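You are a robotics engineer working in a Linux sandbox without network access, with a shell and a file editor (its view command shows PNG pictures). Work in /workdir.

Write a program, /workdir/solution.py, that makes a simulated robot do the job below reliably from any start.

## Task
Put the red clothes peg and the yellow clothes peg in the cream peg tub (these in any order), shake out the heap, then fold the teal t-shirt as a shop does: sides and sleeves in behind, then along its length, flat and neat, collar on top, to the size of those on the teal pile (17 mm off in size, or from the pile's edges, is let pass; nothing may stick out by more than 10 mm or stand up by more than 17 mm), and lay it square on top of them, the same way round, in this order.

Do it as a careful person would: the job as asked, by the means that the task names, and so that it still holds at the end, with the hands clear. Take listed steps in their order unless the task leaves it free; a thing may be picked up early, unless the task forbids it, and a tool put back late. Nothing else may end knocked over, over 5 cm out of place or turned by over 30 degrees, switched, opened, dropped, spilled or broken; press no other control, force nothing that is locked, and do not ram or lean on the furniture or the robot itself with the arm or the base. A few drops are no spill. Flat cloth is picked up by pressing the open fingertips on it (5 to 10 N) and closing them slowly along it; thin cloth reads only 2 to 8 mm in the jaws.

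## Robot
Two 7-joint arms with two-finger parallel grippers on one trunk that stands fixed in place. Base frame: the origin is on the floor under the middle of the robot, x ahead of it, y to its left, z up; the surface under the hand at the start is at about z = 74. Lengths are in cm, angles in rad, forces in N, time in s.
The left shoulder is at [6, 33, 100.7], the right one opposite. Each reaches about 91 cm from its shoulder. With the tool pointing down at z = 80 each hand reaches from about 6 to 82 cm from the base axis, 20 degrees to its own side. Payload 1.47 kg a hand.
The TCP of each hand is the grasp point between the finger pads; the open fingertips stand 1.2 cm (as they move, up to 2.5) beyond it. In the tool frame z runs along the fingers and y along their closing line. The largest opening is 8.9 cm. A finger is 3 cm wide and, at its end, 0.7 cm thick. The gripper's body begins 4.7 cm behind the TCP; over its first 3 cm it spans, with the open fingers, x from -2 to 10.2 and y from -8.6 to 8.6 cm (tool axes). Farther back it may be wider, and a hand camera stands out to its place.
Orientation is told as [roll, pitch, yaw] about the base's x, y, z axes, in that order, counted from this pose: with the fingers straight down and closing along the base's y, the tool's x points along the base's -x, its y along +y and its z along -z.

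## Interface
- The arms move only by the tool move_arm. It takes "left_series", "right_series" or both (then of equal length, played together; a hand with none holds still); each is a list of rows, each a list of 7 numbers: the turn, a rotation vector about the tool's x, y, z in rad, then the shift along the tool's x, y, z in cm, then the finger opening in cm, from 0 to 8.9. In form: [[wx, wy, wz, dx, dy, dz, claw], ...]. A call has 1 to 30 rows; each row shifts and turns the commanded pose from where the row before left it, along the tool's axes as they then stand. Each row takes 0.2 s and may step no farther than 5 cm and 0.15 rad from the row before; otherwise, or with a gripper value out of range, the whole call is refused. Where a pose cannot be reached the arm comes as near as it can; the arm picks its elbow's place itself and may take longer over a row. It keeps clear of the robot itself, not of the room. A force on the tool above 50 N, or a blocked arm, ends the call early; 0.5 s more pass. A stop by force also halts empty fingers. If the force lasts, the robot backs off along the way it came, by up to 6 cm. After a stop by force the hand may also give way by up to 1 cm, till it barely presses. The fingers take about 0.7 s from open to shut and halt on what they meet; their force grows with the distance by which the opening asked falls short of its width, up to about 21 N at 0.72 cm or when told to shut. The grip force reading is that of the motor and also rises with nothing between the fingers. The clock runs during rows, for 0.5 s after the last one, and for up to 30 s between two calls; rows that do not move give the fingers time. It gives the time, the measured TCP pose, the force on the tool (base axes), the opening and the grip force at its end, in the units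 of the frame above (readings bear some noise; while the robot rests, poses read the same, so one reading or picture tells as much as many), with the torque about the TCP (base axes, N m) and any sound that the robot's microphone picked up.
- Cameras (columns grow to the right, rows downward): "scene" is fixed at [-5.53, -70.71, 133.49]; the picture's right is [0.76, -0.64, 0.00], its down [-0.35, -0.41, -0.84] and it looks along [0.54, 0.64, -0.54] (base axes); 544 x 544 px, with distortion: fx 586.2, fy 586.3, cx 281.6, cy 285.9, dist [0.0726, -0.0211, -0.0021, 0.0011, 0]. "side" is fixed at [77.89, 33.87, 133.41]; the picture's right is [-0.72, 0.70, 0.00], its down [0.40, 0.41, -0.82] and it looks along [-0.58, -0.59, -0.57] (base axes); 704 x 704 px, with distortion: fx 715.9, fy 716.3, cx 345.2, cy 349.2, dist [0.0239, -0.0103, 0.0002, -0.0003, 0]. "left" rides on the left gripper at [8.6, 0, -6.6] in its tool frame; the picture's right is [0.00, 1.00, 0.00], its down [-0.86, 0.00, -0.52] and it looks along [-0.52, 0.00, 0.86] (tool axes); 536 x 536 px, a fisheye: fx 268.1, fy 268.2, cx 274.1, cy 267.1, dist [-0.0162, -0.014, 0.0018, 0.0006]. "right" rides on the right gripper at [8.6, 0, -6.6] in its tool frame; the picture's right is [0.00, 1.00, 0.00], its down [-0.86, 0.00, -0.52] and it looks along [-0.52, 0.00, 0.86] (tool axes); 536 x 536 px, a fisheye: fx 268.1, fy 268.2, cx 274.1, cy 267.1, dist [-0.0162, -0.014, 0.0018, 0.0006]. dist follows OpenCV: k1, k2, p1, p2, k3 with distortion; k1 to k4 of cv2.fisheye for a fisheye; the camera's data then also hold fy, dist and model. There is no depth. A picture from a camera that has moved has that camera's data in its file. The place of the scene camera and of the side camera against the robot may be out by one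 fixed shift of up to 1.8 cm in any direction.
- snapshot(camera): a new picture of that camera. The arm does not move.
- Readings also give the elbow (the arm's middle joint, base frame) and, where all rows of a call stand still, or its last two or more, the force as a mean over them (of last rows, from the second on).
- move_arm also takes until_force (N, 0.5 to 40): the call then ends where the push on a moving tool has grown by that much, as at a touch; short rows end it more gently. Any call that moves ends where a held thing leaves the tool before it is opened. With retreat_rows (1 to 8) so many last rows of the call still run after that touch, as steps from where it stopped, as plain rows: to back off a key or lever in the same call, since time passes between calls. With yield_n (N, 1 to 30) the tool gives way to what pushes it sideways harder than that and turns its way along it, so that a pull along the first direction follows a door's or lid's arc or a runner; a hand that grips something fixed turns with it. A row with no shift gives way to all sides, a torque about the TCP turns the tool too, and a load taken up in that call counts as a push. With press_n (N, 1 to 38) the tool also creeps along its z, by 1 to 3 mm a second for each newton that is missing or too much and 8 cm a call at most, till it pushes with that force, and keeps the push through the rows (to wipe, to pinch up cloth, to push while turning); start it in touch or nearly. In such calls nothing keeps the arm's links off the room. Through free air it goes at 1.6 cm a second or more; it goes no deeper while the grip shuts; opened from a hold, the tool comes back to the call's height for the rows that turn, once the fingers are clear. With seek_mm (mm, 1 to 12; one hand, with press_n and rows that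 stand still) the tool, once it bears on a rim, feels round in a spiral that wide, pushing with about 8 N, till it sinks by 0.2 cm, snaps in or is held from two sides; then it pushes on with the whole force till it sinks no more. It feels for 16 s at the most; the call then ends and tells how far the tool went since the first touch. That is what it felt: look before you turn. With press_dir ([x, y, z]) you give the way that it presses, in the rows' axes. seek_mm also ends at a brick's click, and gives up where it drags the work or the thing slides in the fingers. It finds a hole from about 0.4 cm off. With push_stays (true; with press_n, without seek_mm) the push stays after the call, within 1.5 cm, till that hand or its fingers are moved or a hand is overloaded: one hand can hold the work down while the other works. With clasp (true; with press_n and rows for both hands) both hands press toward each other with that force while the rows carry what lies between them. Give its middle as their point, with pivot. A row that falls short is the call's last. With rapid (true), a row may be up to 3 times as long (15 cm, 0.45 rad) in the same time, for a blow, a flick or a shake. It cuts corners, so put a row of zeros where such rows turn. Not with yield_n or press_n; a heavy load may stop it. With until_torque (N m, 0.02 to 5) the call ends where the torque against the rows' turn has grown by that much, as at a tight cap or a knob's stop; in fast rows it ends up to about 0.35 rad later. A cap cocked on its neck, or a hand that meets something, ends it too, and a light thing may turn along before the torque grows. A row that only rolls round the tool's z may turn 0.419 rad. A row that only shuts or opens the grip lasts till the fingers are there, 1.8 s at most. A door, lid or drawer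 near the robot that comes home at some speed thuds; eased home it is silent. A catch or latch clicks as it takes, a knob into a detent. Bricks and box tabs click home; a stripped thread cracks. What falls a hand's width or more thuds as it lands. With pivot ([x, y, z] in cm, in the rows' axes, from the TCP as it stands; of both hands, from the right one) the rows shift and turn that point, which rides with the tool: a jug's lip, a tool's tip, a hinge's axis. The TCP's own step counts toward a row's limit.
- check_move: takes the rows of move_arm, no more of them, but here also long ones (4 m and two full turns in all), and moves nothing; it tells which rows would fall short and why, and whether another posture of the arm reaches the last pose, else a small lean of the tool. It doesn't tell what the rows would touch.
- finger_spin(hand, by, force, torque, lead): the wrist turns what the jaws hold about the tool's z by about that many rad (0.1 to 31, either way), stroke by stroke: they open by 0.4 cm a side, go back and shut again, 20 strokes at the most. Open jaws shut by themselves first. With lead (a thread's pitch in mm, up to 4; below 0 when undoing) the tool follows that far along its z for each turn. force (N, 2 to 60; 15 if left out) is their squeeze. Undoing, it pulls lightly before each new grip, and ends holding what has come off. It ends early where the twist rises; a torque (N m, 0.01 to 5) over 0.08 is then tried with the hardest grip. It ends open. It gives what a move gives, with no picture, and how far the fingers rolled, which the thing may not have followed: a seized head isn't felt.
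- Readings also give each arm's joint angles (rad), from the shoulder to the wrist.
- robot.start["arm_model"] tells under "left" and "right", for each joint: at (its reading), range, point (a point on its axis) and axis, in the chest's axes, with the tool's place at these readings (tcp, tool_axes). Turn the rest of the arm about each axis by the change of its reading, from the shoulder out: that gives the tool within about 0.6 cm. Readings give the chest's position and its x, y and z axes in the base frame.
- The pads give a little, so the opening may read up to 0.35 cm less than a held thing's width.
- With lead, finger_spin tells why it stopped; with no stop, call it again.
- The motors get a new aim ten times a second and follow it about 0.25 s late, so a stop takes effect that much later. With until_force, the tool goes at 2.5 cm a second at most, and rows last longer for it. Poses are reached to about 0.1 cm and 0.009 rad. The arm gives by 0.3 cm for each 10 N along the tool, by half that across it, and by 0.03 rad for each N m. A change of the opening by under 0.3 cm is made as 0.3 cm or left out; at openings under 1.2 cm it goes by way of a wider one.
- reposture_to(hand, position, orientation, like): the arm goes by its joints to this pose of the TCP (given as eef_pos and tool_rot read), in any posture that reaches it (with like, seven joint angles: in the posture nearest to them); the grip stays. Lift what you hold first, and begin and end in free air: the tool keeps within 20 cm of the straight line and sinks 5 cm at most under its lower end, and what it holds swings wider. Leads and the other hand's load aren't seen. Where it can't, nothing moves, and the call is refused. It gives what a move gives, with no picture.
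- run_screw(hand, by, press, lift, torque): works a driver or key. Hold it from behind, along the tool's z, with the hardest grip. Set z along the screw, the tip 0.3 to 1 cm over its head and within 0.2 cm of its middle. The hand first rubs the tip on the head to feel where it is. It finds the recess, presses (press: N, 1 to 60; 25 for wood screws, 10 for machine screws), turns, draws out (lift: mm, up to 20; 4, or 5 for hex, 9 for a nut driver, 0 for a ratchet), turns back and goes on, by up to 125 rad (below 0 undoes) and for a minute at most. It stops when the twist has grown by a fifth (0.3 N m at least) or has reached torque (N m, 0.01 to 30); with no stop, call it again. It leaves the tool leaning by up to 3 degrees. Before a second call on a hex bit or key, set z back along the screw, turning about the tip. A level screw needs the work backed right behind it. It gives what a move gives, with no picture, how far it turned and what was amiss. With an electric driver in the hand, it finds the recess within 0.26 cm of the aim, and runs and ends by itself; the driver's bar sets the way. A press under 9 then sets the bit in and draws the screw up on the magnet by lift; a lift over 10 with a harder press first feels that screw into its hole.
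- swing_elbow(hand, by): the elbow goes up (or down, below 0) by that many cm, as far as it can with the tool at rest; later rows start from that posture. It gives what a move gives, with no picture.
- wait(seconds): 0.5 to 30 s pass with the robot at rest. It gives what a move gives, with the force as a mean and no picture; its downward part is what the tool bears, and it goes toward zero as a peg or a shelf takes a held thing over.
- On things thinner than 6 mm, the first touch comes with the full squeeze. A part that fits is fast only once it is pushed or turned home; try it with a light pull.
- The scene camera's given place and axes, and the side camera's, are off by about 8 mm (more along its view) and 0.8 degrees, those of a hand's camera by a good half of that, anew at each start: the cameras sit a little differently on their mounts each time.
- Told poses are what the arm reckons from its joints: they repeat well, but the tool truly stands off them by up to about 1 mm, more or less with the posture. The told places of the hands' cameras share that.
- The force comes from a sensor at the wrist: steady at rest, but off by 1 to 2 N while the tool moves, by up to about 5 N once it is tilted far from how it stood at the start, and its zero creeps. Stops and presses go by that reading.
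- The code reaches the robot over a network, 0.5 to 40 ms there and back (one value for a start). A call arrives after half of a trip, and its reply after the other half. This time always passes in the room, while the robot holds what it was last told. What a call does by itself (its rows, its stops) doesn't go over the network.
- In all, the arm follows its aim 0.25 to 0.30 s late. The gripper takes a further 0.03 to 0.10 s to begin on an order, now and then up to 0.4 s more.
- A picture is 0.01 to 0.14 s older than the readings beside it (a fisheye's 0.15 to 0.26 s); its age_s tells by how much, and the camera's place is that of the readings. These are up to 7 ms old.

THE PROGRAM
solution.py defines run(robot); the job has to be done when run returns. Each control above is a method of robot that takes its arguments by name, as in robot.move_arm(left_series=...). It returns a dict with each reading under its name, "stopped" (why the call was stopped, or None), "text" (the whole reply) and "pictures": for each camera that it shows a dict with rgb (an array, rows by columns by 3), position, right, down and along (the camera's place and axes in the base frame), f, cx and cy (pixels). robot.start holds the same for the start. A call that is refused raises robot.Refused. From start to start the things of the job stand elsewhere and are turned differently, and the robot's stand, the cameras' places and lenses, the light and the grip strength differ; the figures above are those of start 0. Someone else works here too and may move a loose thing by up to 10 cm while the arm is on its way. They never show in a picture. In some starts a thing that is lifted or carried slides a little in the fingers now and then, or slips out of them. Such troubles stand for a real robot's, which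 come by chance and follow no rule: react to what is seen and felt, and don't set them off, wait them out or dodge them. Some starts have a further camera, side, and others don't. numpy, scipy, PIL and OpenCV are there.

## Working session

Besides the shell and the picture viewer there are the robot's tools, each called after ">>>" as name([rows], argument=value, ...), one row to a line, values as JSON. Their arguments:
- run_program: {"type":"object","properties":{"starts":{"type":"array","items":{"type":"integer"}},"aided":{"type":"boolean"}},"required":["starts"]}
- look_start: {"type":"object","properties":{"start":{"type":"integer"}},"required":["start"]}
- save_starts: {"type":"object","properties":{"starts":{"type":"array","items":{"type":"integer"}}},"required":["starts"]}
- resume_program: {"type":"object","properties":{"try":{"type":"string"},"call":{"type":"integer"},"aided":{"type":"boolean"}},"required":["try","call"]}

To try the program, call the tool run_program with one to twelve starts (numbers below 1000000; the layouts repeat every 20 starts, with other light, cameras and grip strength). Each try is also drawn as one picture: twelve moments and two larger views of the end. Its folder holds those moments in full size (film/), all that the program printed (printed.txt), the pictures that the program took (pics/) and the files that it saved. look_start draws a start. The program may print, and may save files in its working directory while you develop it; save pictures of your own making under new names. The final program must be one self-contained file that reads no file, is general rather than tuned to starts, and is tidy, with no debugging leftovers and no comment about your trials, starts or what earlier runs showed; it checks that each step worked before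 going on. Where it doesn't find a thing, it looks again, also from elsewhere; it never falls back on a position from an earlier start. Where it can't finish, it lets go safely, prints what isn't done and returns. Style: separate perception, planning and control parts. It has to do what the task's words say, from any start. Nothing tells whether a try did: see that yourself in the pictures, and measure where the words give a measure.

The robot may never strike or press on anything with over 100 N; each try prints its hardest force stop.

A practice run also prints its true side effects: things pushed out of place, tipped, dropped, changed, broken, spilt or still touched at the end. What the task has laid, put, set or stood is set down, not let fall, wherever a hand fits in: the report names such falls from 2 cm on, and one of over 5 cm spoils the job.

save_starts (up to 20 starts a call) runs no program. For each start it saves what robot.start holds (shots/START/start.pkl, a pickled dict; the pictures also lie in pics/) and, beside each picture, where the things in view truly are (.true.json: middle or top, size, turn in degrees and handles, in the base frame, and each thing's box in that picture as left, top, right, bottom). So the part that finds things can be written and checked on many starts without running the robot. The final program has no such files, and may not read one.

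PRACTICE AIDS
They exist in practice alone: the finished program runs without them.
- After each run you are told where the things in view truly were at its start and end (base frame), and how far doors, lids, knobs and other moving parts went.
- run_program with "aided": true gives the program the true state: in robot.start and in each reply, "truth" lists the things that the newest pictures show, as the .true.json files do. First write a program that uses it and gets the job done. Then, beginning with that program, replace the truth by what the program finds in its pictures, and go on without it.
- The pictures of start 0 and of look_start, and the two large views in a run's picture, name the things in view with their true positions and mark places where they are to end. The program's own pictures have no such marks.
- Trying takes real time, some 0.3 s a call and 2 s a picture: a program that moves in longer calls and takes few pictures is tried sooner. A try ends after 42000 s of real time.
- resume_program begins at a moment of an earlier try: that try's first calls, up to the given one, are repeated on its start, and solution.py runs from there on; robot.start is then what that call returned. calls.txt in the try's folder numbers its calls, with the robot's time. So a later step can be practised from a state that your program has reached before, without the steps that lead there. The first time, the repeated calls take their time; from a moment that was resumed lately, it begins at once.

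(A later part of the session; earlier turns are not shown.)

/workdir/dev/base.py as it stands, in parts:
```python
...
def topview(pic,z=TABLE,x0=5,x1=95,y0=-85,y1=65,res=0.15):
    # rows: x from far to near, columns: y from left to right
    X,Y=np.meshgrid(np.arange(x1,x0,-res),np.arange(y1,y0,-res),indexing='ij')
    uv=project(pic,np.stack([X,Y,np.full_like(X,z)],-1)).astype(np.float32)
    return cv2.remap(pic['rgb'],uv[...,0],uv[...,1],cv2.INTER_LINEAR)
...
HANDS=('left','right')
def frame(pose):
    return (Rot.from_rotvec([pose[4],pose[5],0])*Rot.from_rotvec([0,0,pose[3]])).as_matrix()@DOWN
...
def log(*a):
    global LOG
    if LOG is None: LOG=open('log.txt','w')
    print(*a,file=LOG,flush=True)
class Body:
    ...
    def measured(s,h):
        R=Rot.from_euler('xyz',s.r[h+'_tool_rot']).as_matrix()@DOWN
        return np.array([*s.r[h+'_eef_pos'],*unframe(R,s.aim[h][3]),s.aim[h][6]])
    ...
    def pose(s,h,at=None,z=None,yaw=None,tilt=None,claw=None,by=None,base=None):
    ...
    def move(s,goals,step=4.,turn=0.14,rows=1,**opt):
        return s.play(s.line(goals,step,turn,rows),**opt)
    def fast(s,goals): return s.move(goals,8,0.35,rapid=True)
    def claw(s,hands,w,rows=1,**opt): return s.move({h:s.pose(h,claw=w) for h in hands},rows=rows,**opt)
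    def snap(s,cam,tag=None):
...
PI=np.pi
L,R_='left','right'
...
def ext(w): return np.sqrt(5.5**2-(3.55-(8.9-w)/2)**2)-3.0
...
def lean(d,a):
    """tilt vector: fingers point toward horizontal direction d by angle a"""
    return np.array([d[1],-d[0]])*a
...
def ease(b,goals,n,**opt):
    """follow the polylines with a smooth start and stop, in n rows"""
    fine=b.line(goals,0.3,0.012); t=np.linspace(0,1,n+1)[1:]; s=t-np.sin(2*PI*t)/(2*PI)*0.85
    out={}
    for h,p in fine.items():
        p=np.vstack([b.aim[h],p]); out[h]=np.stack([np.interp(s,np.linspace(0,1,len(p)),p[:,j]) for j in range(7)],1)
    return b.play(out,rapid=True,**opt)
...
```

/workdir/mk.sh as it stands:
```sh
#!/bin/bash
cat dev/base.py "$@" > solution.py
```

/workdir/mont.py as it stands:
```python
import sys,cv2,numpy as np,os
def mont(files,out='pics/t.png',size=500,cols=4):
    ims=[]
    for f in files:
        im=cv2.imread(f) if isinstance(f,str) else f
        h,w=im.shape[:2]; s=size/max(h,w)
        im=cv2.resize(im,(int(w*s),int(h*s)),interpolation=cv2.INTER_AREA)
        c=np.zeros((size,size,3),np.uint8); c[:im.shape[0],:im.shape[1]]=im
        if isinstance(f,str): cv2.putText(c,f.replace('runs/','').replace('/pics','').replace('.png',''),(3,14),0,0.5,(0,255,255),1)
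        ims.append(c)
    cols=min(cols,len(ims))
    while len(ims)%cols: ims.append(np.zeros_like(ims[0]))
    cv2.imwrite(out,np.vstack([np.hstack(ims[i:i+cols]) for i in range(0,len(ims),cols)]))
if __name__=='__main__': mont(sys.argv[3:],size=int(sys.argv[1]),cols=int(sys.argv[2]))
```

View /workdir/pics/t.png

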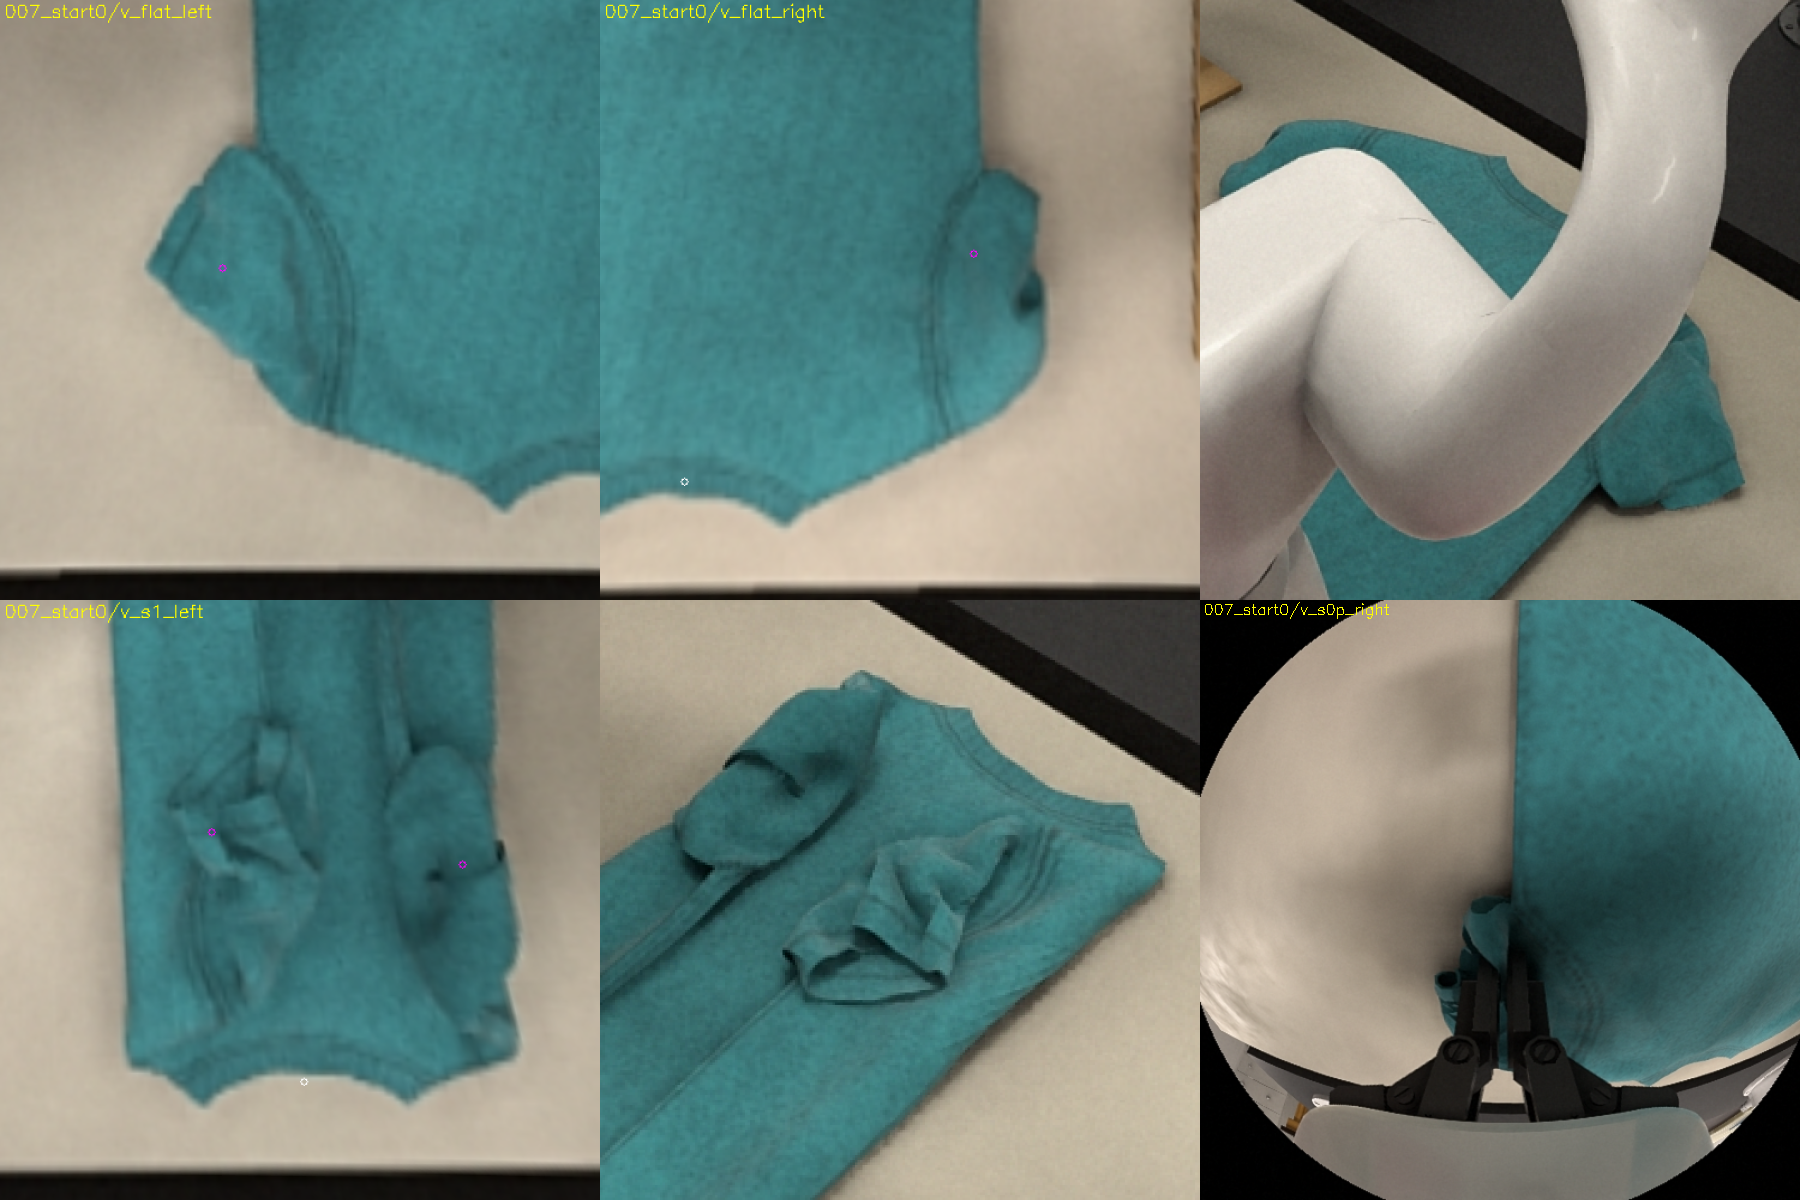

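```bash
cd /workdir
python3 - <<'E'
import cv2,numpy as np,pickle,sys
sys.path.insert(0,'dev')
from base import *
from mont import mont
print(cv2.__version__, hasattr(cv2,'SIFT_create'))
import scipy; print(scipy.__version__, np.__version__)
ims=[]
for s in range(20):
    p=pickle.load(open(f'shots/{s}/start.pkl','rb'))['pictures']['right']
    ims.append(topview(p,76.5,22,70,-76,-22,0.14)[...,::-1].copy())
mont(ims,size=385,cols=5)
E
```

```text
4.12.0 True
1.16.1 2.3.5
```

View /workdir/pics/t.png

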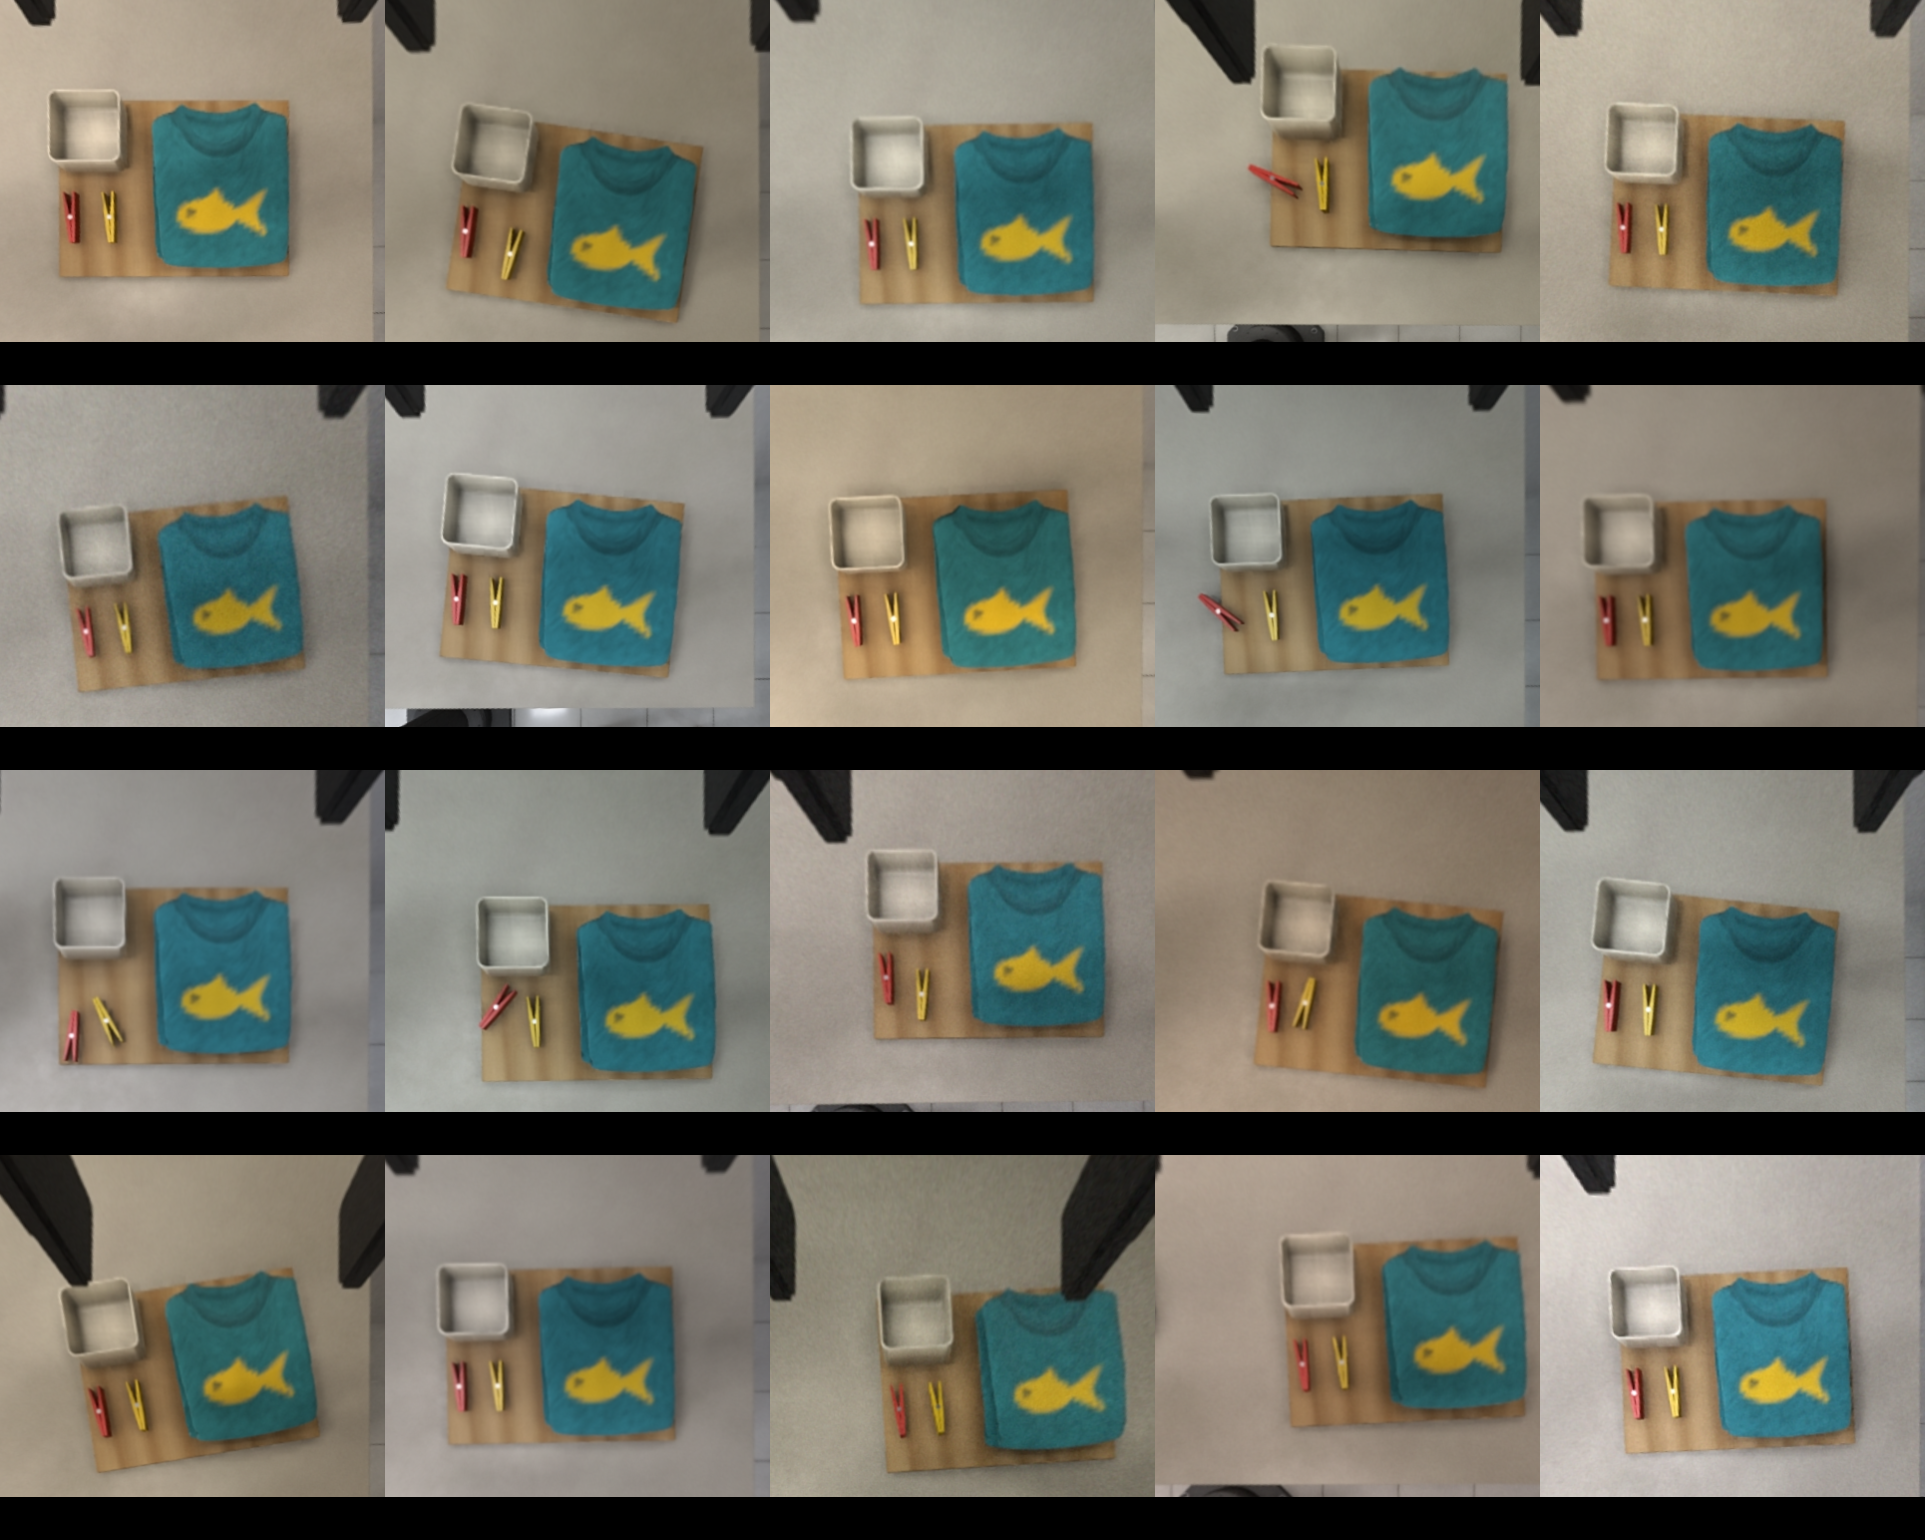

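```bash
cd /workdir; cat > dev/e6.py <<'E'
def things(b): return {t['name']+('T' if 'fold' in t['name'] and t['centre'][2]>77.3 else ''):t for t in b.r.get('truth',[])}
def cam_pose(b,h,cam,yaw,tilt=(0,0)):
    p=b.pose(h,yaw=yaw,tilt=tilt,claw=8.9); p[:3]=np.array(cam)-frame(p)@[8.6,0,-6.6]; return p
def run(robot):
    b=Body(robot); T=things(b)
    for h in HANDS: pickle.dump(dict(robot.start['pictures'][h],truth=robot.start['truth'],tool=b.measured(h)),open(f'v_c0_{h}.pkl','wb'))
    C={L:np.array(T['teal t-shirt']['centre'][:2]),R_:np.array(T['plywood shirt board']['centre'][:2])}
    for i,(d,z,yaw,tl) in enumerate([((0,-5),108,PI/2,0),((8,0),116,PI,0),((2,5),108,PI,0.5),((0,7),111,1.45*PI,0)]):
        ease(b,{h:cam_pose(b,h,[*(C[h]+d),z],yaw,lean([1,0],tl)) for h in HANDS},9)
        for h in HANDS: b.snap(h,f'c{i+1}')
    b.fast({L:b.pose(L,at=[40,20,110],yaw=PI)})
    T.update(things(b)); tub=T['cream peg tub']; ty=np.radians(tub['yaw'])+PI/2; ta=np.array([np.cos(ty),np.sin(ty)]); tb=np.array([-ta[1],ta[0]])
    for i,n in enumerate(['red clothes peg','yellow clothes peg']):
        g=T[n]; a=np.radians(g['yaw'])+PI/2; a=(a+PI/2)%PI-PI/2; c=np.array(g['centre'][:2])
        ease(b,{R_:b.pose(R_,at=[*c,88],yaw=PI+a,claw=3.6)},8)
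        b.snap(R_,f'g{i}')
        T.update(things(b)); g=T[n]
        if np.linalg.norm(g['centre'][:2]-c)>0.3: log('moved',c,g)
        a=np.radians(g['yaw'])+PI/2; a=(a+PI/2)%PI-PI/2; c=np.array(g['centre'][:2])
        ease(b,{R_:[b.pose(R_,at=[*c,84],yaw=PI+a),b.pose(R_,at=[*c,74.8+0.25+2.43],yaw=PI+a)]},7)
        b.claw([R_],0)
        ease(b,{R_:b.pose(R_,z=85)},4)
        b.snap(R_,f'k{i}'); T.update(things(b)); tub=T['cream peg tub']
        q=np.array(tub['centre'][:2])+tb*(1.9 if i==0 else -1.9)
        ease(b,{R_:b.pose(R_,at=[*q,85],yaw=PI+ty)},6)
        b.snap(R_,f'm{i}')
        ease(b,{R_:b.pose(R_,z=78.6)},4)
        b.move({R_:b.pose(R_,z=77.5)},step=0.3,until_force=3)
        b.claw([R_],2.8)
        ease(b,{R_:b.pose(R_,z=90)},4)
        b.snap(R_,f'n{i}'); log(things(b).get(n),things(b).get('cream peg tub'))
    ease(b,{R_:cam_pose(b,R_,[*(C[R_]+(6,0)),112],PI)},7); b.snap(R_,'b0'); T.update(things(b))
    g=T['plywood shirt board']; a=np.radians(g['yaw'])+PI/2; c=np.array(g['centre'][:2]); u=np.array([-np.sin(a),np.cos(a)])
    ease(b,{R_:[b.pose(R_,at=[*(c-u*20),90],yaw=PI/2+a),b.pose(R_,at=[*(c-u*20),74+0.25+ext(8.9)],yaw=PI/2+a)]},12)
    b.snap(R_,'b1')
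    if b.move({R_:b.pose(R_,by=[*(u*4),0])},step=0.5,until_force=14):
        ease(b,{R_:b.pose(R_,by=[*(u*3),0])},5)
        ease(b,{R_:[b.pose(R_,by=[*(-u*1),0]),b.pose(R_,by=[*(-u*2),15])]},6)
        ease(b,{R_:cam_pose(b,R_,[*(C[R_]+(6,5)),112],PI)},7); b.snap(R_,'b2'); log(things(b))
    else:
        ease(b,{R_:[b.pose(R_,by=[*(-u*1),0]),b.pose(R_,by=[*(-u*2),15])]},6)
E
./mk.sh dev/e6.py; python3 -c "import solution"
```

```text
(no output)
```

>>> run_program(starts=[1,3,5,8,10,11,13,15,17,18], aided=true)

```text
start 1: the program ran to its end; ended at 54 s after 48 calls; force stops 0; side effects: shirt board was pushed out of place; picture: runs/008_start1/film.png
truly, at the start (base frame, cm): red clothes peg middle [38.3, -33.5, 75.6], turned -95.0 degrees; peg tub top [49.2, -38.2, 75.2], turned -99.0 degrees; yellow clothes peg middle [35.1, -39.7, 75.6], turned -104.0 degrees; teal t-shirt middle [44.9, 0.3, 77.0], its own corners (two of the hem, then the upper outer ends) [[37.8, -0.5, 74.2], [43.3, 0.1, 74.1], [48.5, -9.9, 74.1], [38.9, 7.8, 74.1]], the middle of its top edge [53.5, -2.4, 74.4], 20% lying open; folded teal t-shirt middle [39.1, -55.1, 77.9], turned -97.0 degrees; folded teal t-shirt middle [40.1, -55.4, 75.8], turned -100.0 degrees; plywood shirt board middle [40.6, -48.5, 74.4], turned -99.0 degrees; cream peg tub middle [49.2, -38.2, 76.8], turned -99.0 degrees
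truly, at the end (base frame, cm): red clothes peg middle [50.7, -31.3, 76.0], turned -100.0 degrees; peg tub top [50.5, -33.2, 75.2], turned -100.0 degrees; yellow clothes peg middle [50.3, -35.1, 76.0], turned -99.0 degrees; teal t-shirt middle [44.9, 0.3, 77.0], its own corners (two of the hem, then the upper outer ends) [[37.8, -0.5, 74.2], [43.3, 0.1, 74.1], [48.5, -9.9, 74.1], [38.9, 7.8, 74.1]], the middle of its top edge [53.5, -2.4, 74.4], 20% lying open; folded teal t-shirt middle [40.1, -49.7, 77.9], turned -98.0 degrees; folded teal t-shirt middle [41.1, -50.0, 75.8], turned -101.0 degrees; plywood shirt board middle [41.7, -43.2, 74.4], turned -99.0 degrees; cream peg tub middle [50.5, -33.2, 76.8], turned -100.0 degrees; pink washing tub middle [60.5, 33.7, 77.5], turned 17.0 degrees

start 3: the program ran to its end; ended at 53 s after 48 calls; force stops 0; side effects: shirt board was pushed out of place; picture: runs/008_start3/film.png
truly, at the start (base frame, cm): red clothes peg middle [44.7, -38.7, 75.6], turned 154.0 degrees; peg tub top [55.5, -43.3, 75.2], turned -91.0 degrees; yellow clothes peg middle [44.0, -45.5, 75.6], turned -87.0 degrees; teal t-shirt middle [48.1, -7.3, 77.0], its own corners (two of the hem, then the upper outer ends) [[55.2, -6.5, 74.2], [49.7, -7.1, 74.1], [44.5, 2.9, 74.1], [54.1, -14.8, 74.1]], the middle of its top edge [39.5, -4.6, 74.4], 20% lying open; folded teal t-shirt middle [47.6, -61.3, 77.9], turned -90.0 degrees; folded teal t-shirt middle [48.6, -61.0, 75.8], turned -93.0 degrees; plywood shirt board middle [48.3, -54.6, 74.4], turned -91.0 degrees; cream peg tub middle [55.5, -43.3, 76.8], turned -91.0 degrees
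truly, at the end (base frame, cm): red clothes peg middle [55.6, -35.9, 76.0], turned 87.0 degrees; peg tub top [55.6, -37.8, 75.2], turned -91.0 degrees; yellow clothes peg middle [55.6, -39.7, 76.0], turned -90.0 degrees; teal t-shirt middle [48.1, -7.3, 77.0], its own corners (two of the hem, then the upper outer ends) [[55.2, -6.5, 74.2], [49.7, -7.1, 74.1], [44.5, 2.9, 74.1], [54.1, -14.8, 74.1]], the middle of its top edge [39.5, -4.6, 74.4], 20% lying open; folded teal t-shirt middle [47.7, -55.8, 77.9], turned -90.0 degrees; folded teal t-shirt middle [48.7, -55.5, 75.8], turned -92.0 degrees; plywood shirt board middle [48.3, -49.2, 74.4], turned -91.0 degrees; cream peg tub middle [55.6, -37.8, 76.8], turned -91.0 degrees; pink washing tub middle [59.5, 29.5, 77.5], turned 14.0 degrees

start 5: the program ran to its end; ended at 54 s after 48 calls; force stops 0; side effects: shirt board was pushed out of place; picture: runs/008_start5/film.png
truly, at the start (base frame, cm): red clothes peg middle [35.3, -33.8, 75.6], turned -80.0 degrees; peg tub top [47.1, -35.6, 75.2], turned -84.0 degrees; yellow clothes peg middle [35.9, -39.3, 75.6], turned -80.0 degrees; teal t-shirt middle [44.9, 0.3, 77.0], its own corners (two of the hem, then the upper outer ends) [[37.8, -0.5, 74.2], [43.3, 0.1, 74.1], [48.5, -9.9, 74.1], [38.9, 7.8, 74.1]], the middle of its top edge [53.5, -2.4, 74.4], 20% lying open; folded teal t-shirt middle [41.4, -54.4, 77.9], turned -83.0 degrees; cream peg tub middle [47.1, -35.6, 76.8], turned -84.0 degrees; folded teal t-shirt middle [42.6, -53.5, 75.8], turned -86.0 degrees; plywood shirt board middle [41.3, -47.8, 74.4], turned -84.0 degrees
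truly, at the end (base frame, cm): red clothes peg middle [46.6, -28.9, 76.0], turned -85.0 degrees; peg tub top [46.7, -30.8, 75.2], turned -84.0 degrees; yellow clothes peg middle [46.8, -32.8, 76.0], turned -85.0 degrees; teal t-shirt middle [44.9, 0.3, 77.0], its own corners (two of the hem, then the upper outer ends) [[37.8, -0.5, 74.2], [43.3, 0.1, 74.1], [48.5, -9.9, 74.1], [38.9, 7.8, 74.1]], the middle of its top edge [53.5, -2.4, 74.4], 20% lying open; folded teal t-shirt middle [40.9, -49.2, 77.9], turned -83.0 degrees; folded teal t-shirt middle [42.1, -48.3, 75.8], turned -86.0 degrees; plywood shirt board middle [40.8, -42.5, 74.4], turned -84.0 degrees; cream peg tub middle [46.7, -30.8, 76.8], turned -84.0 degrees

start 8: the program ran to its end; ended at 51 s after 48 calls; force stops 0; side effects: shirt board was pushed out of place; picture: runs/008_start8/film.png
truly, at the start (base frame, cm): red clothes peg middle [37.8, -29.9, 75.6], turned 140.0 degrees; peg tub top [48.6, -34.7, 75.2], turned -88.0 degrees; yellow clothes peg middle [37.3, -37.6, 75.6], turned -84.0 degrees; teal t-shirt middle [43.1, -2.2, 77.0], its own corners (two of the hem, then the upper outer ends) [[50.2, -1.5, 74.2], [44.7, -2.1, 74.1], [39.5, 7.9, 74.1], [49.1, -9.8, 74.1]], the middle of its top edge [34.5, 0.4, 74.4], 20% lying open; folded teal t-shirt middle [41.9, -53.1, 77.9], turned -86.0 degrees; folded teal t-shirt middle [43.1, -52.5, 75.8], turned -89.0 degrees; plywood shirt board middle [42.1, -46.4, 74.4], turned -88.0 degrees; cream peg tub middle [48.6, -34.7, 76.8], turned -88.0 degrees
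truly, at the end (base frame, cm): red clothes peg middle [48.6, -27.4, 76.0], turned 91.0 degrees; peg tub top [48.7, -29.3, 75.2], turned -88.0 degrees; yellow clothes peg middle [48.7, -31.1, 76.0], turned -88.0 degrees; teal t-shirt middle [43.1, -2.2, 77.0], its own corners (two of the hem, then the upper outer ends) [[50.2, -1.5, 74.2], [44.7, -2.1, 74.1], [39.5, 7.9, 74.1], [49.1, -9.8, 74.1]], the middle of its top edge [34.5, 0.4, 74.4], 20% lying open; folded teal t-shirt middle [41.7, -47.7, 77.9], turned -87.0 degrees; folded teal t-shirt middle [42.8, -47.1, 75.8], turned -90.0 degrees; plywood shirt board middle [42.0, -41.0, 74.4], turned -88.0 degrees; cream peg tub middle [48.7, -29.3, 76.8], turned -88.0 degrees; pink washing tub middle [66.3, 31.3, 77.5], turned -11.0 degrees

start 10: the program ran to its end; ended at 52 s after 48 calls; force stops 0; side effects: shirt board was pushed out of place; picture: runs/008_start10/film.png
truly, at the start (base frame, cm): red clothes peg middle [32.8, -31.8, 75.6], turned 84.0 degrees; peg tub top [48.8, -34.7, 75.2], turned -89.0 degrees; yellow clothes peg middle [34.9, -36.7, 75.6], turned 117.0 degrees; teal t-shirt middle [43.1, -2.3, 77.0], its own corners (two of the hem, then the upper outer ends) [[50.2, -1.5, 74.2], [44.7, -2.1, 74.1], [39.5, 7.9, 74.1], [49.1, -9.8, 74.1]], the middle of its top edge [34.5, 0.4, 74.4], 20% lying open; folded teal t-shirt middle [41.5, -53.0, 77.9], turned -88.0 degrees; folded teal t-shirt middle [42.5, -52.5, 75.8], turned -91.0 degrees; plywood shirt board middle [41.9, -46.3, 74.4], turned -89.0 degrees; cream peg tub middle [48.8, -34.7, 76.8], turned -89.0 degrees
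truly, at the end (base frame, cm): red clothes peg middle [48.6, -27.3, 76.0], turned 91.0 degrees; peg tub top [48.7, -29.3, 75.2], turned -89.0 degrees; yellow clothes peg middle [48.8, -31.2, 76.0], turned 91.0 degrees; teal t-shirt middle [43.1, -2.3, 77.0], its own corners (two of the hem, then the upper outer ends) [[50.2, -1.5, 74.2], [44.7, -2.1, 74.1], [39.5, 7.9, 74.1], [49.1, -9.8, 74.1]], the middle of its top edge [34.5, 0.4, 74.4], 20% lying open; folded teal t-shirt middle [41.4, -47.5, 77.9], turned -88.0 degrees; folded teal t-shirt middle [42.5, -47.0, 75.8], turned -90.0 degrees; plywood shirt board middle [41.9, -40.8, 74.4], turned -89.0 degrees; cream peg tub middle [48.7, -29.3, 76.8], turned -89.0 degrees; pink washing tub middle [55.5, 33.7, 77.5], turned 19.0 degrees

start 11: the program ran to its end; ended at 52 s after 48 calls; force stops 0; side effects: shirt board was pushed out of place; picture: runs/008_start11/film.png
truly, at the start (base frame, cm): red clothes peg middle [37.7, -38.2, 75.6], turned -126.0 degrees; peg tub top [47.1, -40.9, 75.2], turned -89.0 degrees; yellow clothes peg middle [35.7, -43.6, 75.6], turned -85.0 degrees; teal t-shirt middle [43.1, -7.3, 77.0], its own corners (two of the hem, then the upper outer ends) [[50.2, -6.5, 74.2], [44.7, -7.1, 74.1], [39.5, 2.9, 74.1], [49.1, -14.8, 74.1]], the middle of its top edge [34.5, -4.6, 74.4], 20% lying open; folded teal t-shirt middle [40.0, -59.2, 77.9], turned -88.0 degrees; cream peg tub middle [47.1, -40.9, 76.8], turned -89.0 degrees; plywood shirt board middle [40.4, -52.5, 74.4], turned -89.0 degrees; folded teal t-shirt middle [41.0, -58.7, 75.8], turned -90.0 degrees
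truly, at the end (base frame, cm): red clothes peg middle [47.5, -33.6, 76.0], turned -90.0 degrees; peg tub top [47.2, -35.5, 75.2], turned -89.0 degrees; yellow clothes peg middle [47.3, -37.3, 76.0], turned -90.0 degrees; teal t-shirt middle [43.1, -7.3, 77.0], its own corners (two of the hem, then the upper outer ends) [[50.2, -6.5, 74.2], [44.7, -7.1, 74.1], [39.5, 2.9, 74.1], [49.1, -14.8, 74.1]], the middle of its top edge [34.5, -4.6, 74.4], 20% lying open; folded teal t-shirt middle [39.9, -53.8, 77.9], turned -88.0 degrees; folded teal t-shirt middle [40.9, -53.3, 75.8], turned -91.0 degrees; plywood shirt board middle [40.4, -47.1, 74.4], turned -89.0 degrees; cream peg tub middle [47.2, -35.5, 76.8], turned -89.0 degrees; pink washing tub middle [66.8, 29.8, 77.5], turned -17.0 degrees

start 13: the program ran to its end; ended at 53 s after 48 calls; force stops 0; side effects: shirt board was pushed out of place; picture: runs/008_start13/film.png
truly, at the start (base frame, cm): red clothes peg middle [37.2, -38.1, 75.6], turned -92.0 degrees; peg tub top [48.3, -42.3, 75.2], turned -96.0 degrees; yellow clothes peg middle [37.6, -42.8, 75.6], turned 75.0 degrees; teal t-shirt middle [43.1, -7.2, 77.0], its own corners (two of the hem, then the upper outer ends) [[50.2, -6.5, 74.2], [44.7, -7.1, 74.1], [39.5, 2.9, 74.1], [49.1, -14.8, 74.1]], the middle of its top edge [34.5, -4.6, 74.4], 20% lying open; folded teal t-shirt middle [38.9, -59.6, 77.9], turned -95.0 degrees; folded teal t-shirt middle [39.9, -59.8, 75.8], turned -97.0 degrees; plywood shirt board middle [40.1, -53.0, 74.4], turned -96.0 degrees; cream peg tub middle [48.3, -42.3, 76.8], turned -96.0 degrees; pink washing tub middle [63.4, 26.5, 77.5], turned -8.0 degrees
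truly, at the end (base frame, cm): red clothes peg middle [49.1, -35.2, 76.0], turned -95.0 degrees; peg tub top [48.9, -37.1, 75.2], turned -96.0 degrees; yellow clothes peg middle [48.7, -39.0, 76.0], turned 83.0 degrees; teal t-shirt middle [43.1, -7.2, 77.0], its own corners (two of the hem, then the upper outer ends) [[50.2, -6.5, 74.2], [44.7, -7.1, 74.1], [39.5, 2.9, 74.1], [49.1, -14.8, 74.1]], the middle of its top edge [34.5, -4.6, 74.4], 20% lying open; folded teal t-shirt middle [39.5, -54.3, 77.9], turned -95.0 degrees; folded teal t-shirt middle [40.5, -54.4, 75.8], turned -97.0 degrees; plywood shirt board middle [40.7, -47.7, 74.4], turned -96.0 degrees; cream peg tub middle [48.9, -37.1, 76.8], turned -96.0 degrees; pink washing tub middle [63.4, 26.5, 77.5], turned -8.0 degrees

start 15: the program ran to its end; ended at 52 s after 48 calls; force stops 0; side effects: shirt board was pushed out of place; picture: runs/008_start15/film.png
truly, at the start (base frame, cm): red clothes peg middle [34.7, -35.4, 75.6], turned -76.0 degrees; peg tub top [46.6, -36.5, 75.2], turned -80.0 degrees; yellow clothes peg middle [35.7, -40.9, 75.6], turned -76.0 degrees; teal t-shirt middle [44.9, 0.3, 77.0], its own corners (two of the hem, then the upper outer ends) [[37.8, -0.5, 74.2], [43.3, 0.1, 74.1], [48.5, -9.9, 74.1], [38.9, 7.8, 74.1]], the middle of its top edge [53.5, -2.4, 74.4], 20% lying open; folded teal t-shirt middle [42.2, -55.6, 77.9], turned -79.0 degrees; folded teal t-shirt middle [43.3, -54.4, 75.8], turned -82.0 degrees; plywood shirt board middle [41.6, -49.0, 74.4], turned -80.0 degrees; cream peg tub middle [46.6, -36.5, 76.8], turned -80.0 degrees
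truly, at the end (base frame, cm): red clothes peg middle [45.3, -29.6, 76.0], turned -79.0 degrees; peg tub top [45.6, -31.4, 75.2], turned -80.0 degrees; yellow clothes peg middle [46.2, -33.2, 76.0], turned -80.0 degrees; teal t-shirt middle [44.9, 0.3, 77.0], its own corners (two of the hem, then the upper outer ends) [[37.8, -0.5, 74.2], [43.3, 0.1, 74.1], [48.5, -9.9, 74.1], [38.9, 7.8, 74.1]], the middle of its top edge [53.5, -2.4, 74.4], 20% lying open; folded teal t-shirt middle [41.3, -50.4, 77.9], turned -79.0 degrees; folded teal t-shirt middle [42.3, -49.2, 75.8], turned -81.0 degrees; plywood shirt board middle [40.6, -43.7, 74.4], turned -80.0 degrees; cream peg tub middle [45.6, -31.4, 76.8], turned -80.0 degrees

start 17: the program ran to its end; ended at 53 s after 48 calls; force stops 0; side effects: shirt board was pushed out of place; picture: runs/008_start17/film.png
truly, at the start (base frame, cm): red clothes peg middle [34.6, -39.5, 75.6], turned -82.0 degrees; peg tub top [46.3, -41.7, 75.2], turned -86.0 degrees; yellow clothes peg middle [35.0, -45.0, 75.6], turned -82.0 degrees; teal t-shirt middle [44.9, -4.7, 77.0], its own corners (two of the hem, then the upper outer ends) [[37.8, -5.5, 74.2], [43.3, -4.9, 74.1], [48.5, -14.9, 74.1], [38.9, 2.8, 74.1]], the middle of its top edge [53.5, -7.4, 74.4], 20% lying open; cream peg tub middle [46.3, -41.7, 76.8], turned -86.0 degrees; plywood shirt board middle [40.0, -53.7, 74.4], turned -86.0 degrees; folded teal t-shirt middle [40.0, -60.4, 77.9], turned -85.0 degrees; folded teal t-shirt middle [41.2, -59.6, 75.8], turned -88.0 degrees; pink washing tub middle [59.0, 32.3, 77.5], turned -3.0 degrees
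truly, at the end (base frame, cm): red clothes peg middle [46.0, -34.2, 76.0], turned -87.0 degrees; peg tub top [46.1, -36.3, 75.2], turned -87.0 degrees; yellow clothes peg middle [46.3, -38.2, 76.0], turned -86.0 degrees; teal t-shirt middle [44.9, -4.7, 77.0], its own corners (two of the hem, then the upper outer ends) [[37.8, -5.5, 74.2], [43.3, -4.9, 74.1], [48.5, -14.9, 74.1], [38.9, 2.8, 74.1]], the middle of its top edge [53.5, -7.4, 74.4], 20% lying open; folded teal t-shirt middle [39.7, -54.9, 77.9], turned -85.0 degrees; folded teal t-shirt middle [40.9, -54.2, 75.8], turned -88.0 degrees; plywood shirt board middle [39.8, -48.3, 74.4], turned -86.0 degrees; cream peg tub middle [46.1, -36.3, 76.8], turned -87.0 degrees; pink washing tub middle [59.0, 32.3, 77.5], turned -3.0 degrees

start 18: the program ran to its end; ended at 51 s after 48 calls; force stops 0; side effects: shirt board was pushed out of place; picture: runs/008_start18/film.png
truly, at the start (base frame, cm): red clothes peg middle [41.1, -43.3, 75.6], turned -83.0 degrees; peg tub top [52.7, -45.8, 75.2], turned -87.0 degrees; yellow clothes peg middle [41.3, -48.8, 75.6], turned -83.0 degrees; teal t-shirt middle [48.1, -12.3, 77.0], its own corners (two of the hem, then the upper outer ends) [[55.2, -11.5, 74.2], [49.7, -12.1, 74.1], [44.5, -2.1, 74.1], [54.1, -19.8, 74.1]], the middle of its top edge [39.5, -9.6, 74.4], 20% lying open; folded teal t-shirt middle [46.0, -64.2, 77.9], turned -86.0 degrees; plywood shirt board middle [46.2, -57.6, 74.4], turned -87.0 degrees; folded teal t-shirt middle [47.2, -63.6, 75.8], turned -89.0 degrees; cream peg tub middle [52.7, -45.8, 76.8], turned -87.0 degrees
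truly, at the end (base frame, cm): red clothes peg middle [52.3, -38.6, 76.0], turned -87.0 degrees; peg tub top [52.4, -40.4, 75.2], turned -87.0 degrees; yellow clothes peg middle [52.5, -42.4, 76.0], turned -87.0 degrees; teal t-shirt middle [48.1, -12.3, 77.0], its own corners (two of the hem, then the upper outer ends) [[55.2, -11.5, 74.2], [49.7, -12.1, 74.1], [44.5, -2.1, 74.1], [54.1, -19.8, 74.1]], the middle of its top edge [39.5, -9.6, 74.4], 20% lying open; folded teal t-shirt middle [45.8, -58.9, 77.9], turned -86.0 degrees; folded teal t-shirt middle [47.0, -58.2, 75.8], turned -88.0 degrees; plywood shirt board middle [45.9, -52.2, 74.4], turned -87.0 degrees; cream peg tub middle [52.4, -40.4, 76.8], turned -87.0 degrees; pink washing tub middle [68.0, 22.6, 77.5], turned -2.0 degrees
```

```bash
cd /workdir
grep -v snap runs/008_start3/log.txt | cut -c1-220 | sed -n '9,60p'; R=runs/008_start3; python3 mont.py 400 5 $R/v_c[0-4]_left.png $R/v_c[0-4]_right.png $R/v_g0_right.png $R/v_k0_right.png $R/v_m1_right.png $R/v_n1_right.png $R/v_b1_right.png
```

```text
#13 t=12.2 rt=5 n=5 l [39.96, 20.04, 110.09, 3.14, 0.0, -0.0] err=[-0.04, 0.04, 0.09] F=[0.0, 0.1, -0.1] gap=8.88 g=0.0 {'rapid': True}  
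#14 t=14.4 rt=6 n=8 r [44.62, -38.67, 88.0, 4.26, -0.0, -0.0] err=[-0.08, 0.03, 0.0] F=[0.2, -0.2, 0.0] gap=3.76 g=0.1 {'rapid': True}  
#16 t=16.4 rt=4 n=7 r [44.6, -38.67, 77.47, 4.26, 0.0, -0.0] err=[-0.1, 0.03, -0.01] F=[0.3, -0.1, 0.0] gap=3.76 g=0.0 {'rapid': True}  
#17 t=17.6 rt=6 n=1 r [44.6, -38.66, 77.47, 4.26, 0.0, -0.0] err=[0.0, 0.01, 0.0] F=[0.2, -0.1, 0.3] gap=1.52 g=23.8   
#18 t=19.0 rt=6 n=4 r [44.62, -38.67, 85.04, 4.26, 0.0, -0.0] err=[0.02, 0.0, 0.04] F=[0.0, -0.1, -0.1] gap=1.52 g=23.6 {'rapid': True}  
#20 t=20.9 rt=7 n=6 r [55.6, -41.4, 84.96, 3.12, -0.0, 0.0] err=[0.07, 0.0, -0.04] F=[-0.1, 0.5, 0.0] gap=1.52 g=23.9 {'rapid': True}  
#22 t=22.4 rt=5 n=4 r [55.51, -41.4, 78.59, 3.13, -0.0, 0.0] err=[-0.09, 0.0, -0.01] F=[0.2, -0.1, 0.1] gap=1.52 g=24.2 {'rapid': True}  
#23 t=23.9 rt=7 n=4 r [55.51, -41.43, 77.85, 3.13, -0.0, 0.0] err=[-0.09, -0.03, 0.35] F=[0.1, -0.1, 0.6] gap=1.52 g=24.0 {'until_force': 3} stopped in row 4 (right hand): the force on the tool changed by as much as was 
#24 t=24.9 rt=4 n=1 r [55.51, -41.43, 77.85, 3.13, -0.0, 0.0] err=[0.0, 0.0, 0.0] F=[0.2, 0.0, 0.2] gap=2.76 g=0.1   
#25 t=26.3 rt=4 n=4 r [55.51, -41.37, 90.02, 3.13, -0.0, 0.0] err=[0.0, 0.06, 0.02] F=[0.2, -0.5, 0.5] gap=2.8 g=0.0 {'rapid': True}  
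{'name': 'red clothes peg', 'centre': [55.6, -41.2, 76.0], 'size': [1.7, 7.2, 1.6], 'yaw': 88.0, 'tilt': 0, 'foot_top_z': [75.2, 76.8]} {'name': 'cream peg tub', 'centre': [55.6, -43.0, 76.8], 'size': [9.5, 9.5, 4.0], 'y
#27 t=28.5 rt=6 n=8 r [43.99, -45.45, 88.0, 3.19, -0.0, -0.0] err=[-0.01, 0.05, 0.0] F=[-0.1, -0.2, 0.2] gap=3.68 g=0.1 {'rapid': True}  
#29 t=30.6 rt=5 n=7 r [44.01, -45.5, 77.43, 3.19, -0.0, 0.0] err=[0.01, 0.0, -0.05] F=[0.0, -0.1, 0.4] gap=3.68 g=0.0 {'rapid': True}  
#30 t=31.8 rt=4 n=1 r [44.01, -45.47, 77.43, 3.19, -0.0, 0.0] err=[0.0, 0.03, 0.0] F=[0.1, 0.0, 0.5] gap=1.48 g=23.8   
#31 t=33.2 rt=6 n=4 r [44.04, -45.52, 85.11, 3.19, -0.0, 0.0] err=[0.03, -0.02, 0.11] F=[0.2, -0.2, 0.1] gap=1.48 g=23.7 {'rapid': True}  
#33 t=35.1 rt=6 n=6 r [55.6, -44.91, 85.05, 3.12, 0.0, -0.0] err=[0.03, -0.01, 0.05] F=[0.0, -0.1, 0.0] gap=1.48 g=24.2 {'rapid': True}  
#35 t=36.5 rt=5 n=4 r [55.55, -44.88, 78.6, 3.12, 0.0, -0.0] err=[-0.05, 0.03, 0.0] F=[0.3, -0.1, 0.0] gap=1.48 g=23.9 {'rapid': True}  
#36 t=38.1 rt=6 n=4 r [55.6, -44.97, 77.86, 3.12, 0.0, -0.0] err=[0.0, -0.06, 0.36] F=[0.3, -0.1, 0.3] gap=1.48 g=23.8 {'until_force': 3} stopped in row 4 (right hand): the force on the tool changed by as much as was ask
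#37 t=39.0 rt=4 n=1 r [55.6, -44.97, 77.85, 3.12, 0.0, -0.0] err=[0.0, 0.0, -0.01] F=[0.2, 0.2, 0.0] gap=2.76 g=0.0   
#38 t=40.5 rt=5 n=4 r [55.58, -44.94, 90.01, 3.12, 0.0, -0.0] err=[-0.02, 0.03, 0.01] F=[-0.2, -0.3, -0.1] gap=2.76 g=0.0 {'rapid': True}  
{'name': 'yellow clothes peg', 'centre': [55.6, -45.2, 76.0], 'size': [1.7, 7.2, 1.6], 'yaw': -90.0, 'tilt': 0, 'foot_top_z': [75.2, 76.8]} {'name': 'cream peg tub', 'centre': [55.6, -43.3, 76.8], 'size': [9.5, 9.5, 4.0]
#40 t=42.5 rt=4 n=7 r [45.63, -54.54, 105.43, 3.15, -0.01, -0.0] err=[-0.07, 0.06, 0.03] F=[0.0, 0.0, 0.1] gap=8.88 g=0.1 {'rapid': True}  
#42 t=45.6 rt=6 n=12 r [47.97, -74.53, 75.46, 1.55, -0.0, 0.0] err=[0.02, 0.07, 0.01] F=[0.4, -0.4, 0.4] gap=8.88 g=0.0 {'rapid': True}  
#44 t=48.0 rt=11 n=9 r [48.04, -70.64, 75.54, 1.56, -0.0, 0.0] err=[0.02, -0.04, 0.09] F=[0.1, -2.5, 0.5] gap=8.88 g=0.4 {'until_force': 14}  
#45 t=49.6 rt=10 n=5 r [48.05, -67.69, 75.55, 1.55, -0.01, 0.0] err=[-0.04, -0.05, 0.01] F=[0.3, -3.3, 1.0] gap=8.88 g=0.2 {'rapid': True}  
#46 t=51.4 rt=7 n=6 r [48.09, -69.52, 90.51, 1.56, -0.0, 0.0] err=[0.07, 0.17, -0.04] F=[0.1, -0.1, 0.3] gap=8.88 g=0.1 {'rapid': True}  
#47 t=53.4 rt=6 n=7 r [45.71, -49.41, 105.3, 3.14, -0.0, -0.0] err=[0.01, 0.19, -0.1] F=[0.1, 0.2, 0.1] gap=8.88 g=0.0 {'rapid': True}  
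{'red clothes peg': {'name': 'red clothes peg', 'centre': [55.6, -35.9, 76.0], 'size': [1.7, 7.2, 1.6], 'yaw': 87.0, 'tilt': 0, 'foot_top_z': [75.2, 76.8]}, 'peg tub': {'name': 'peg tub', 'top': [55.6, -37.8, 75.2], 'siz
```

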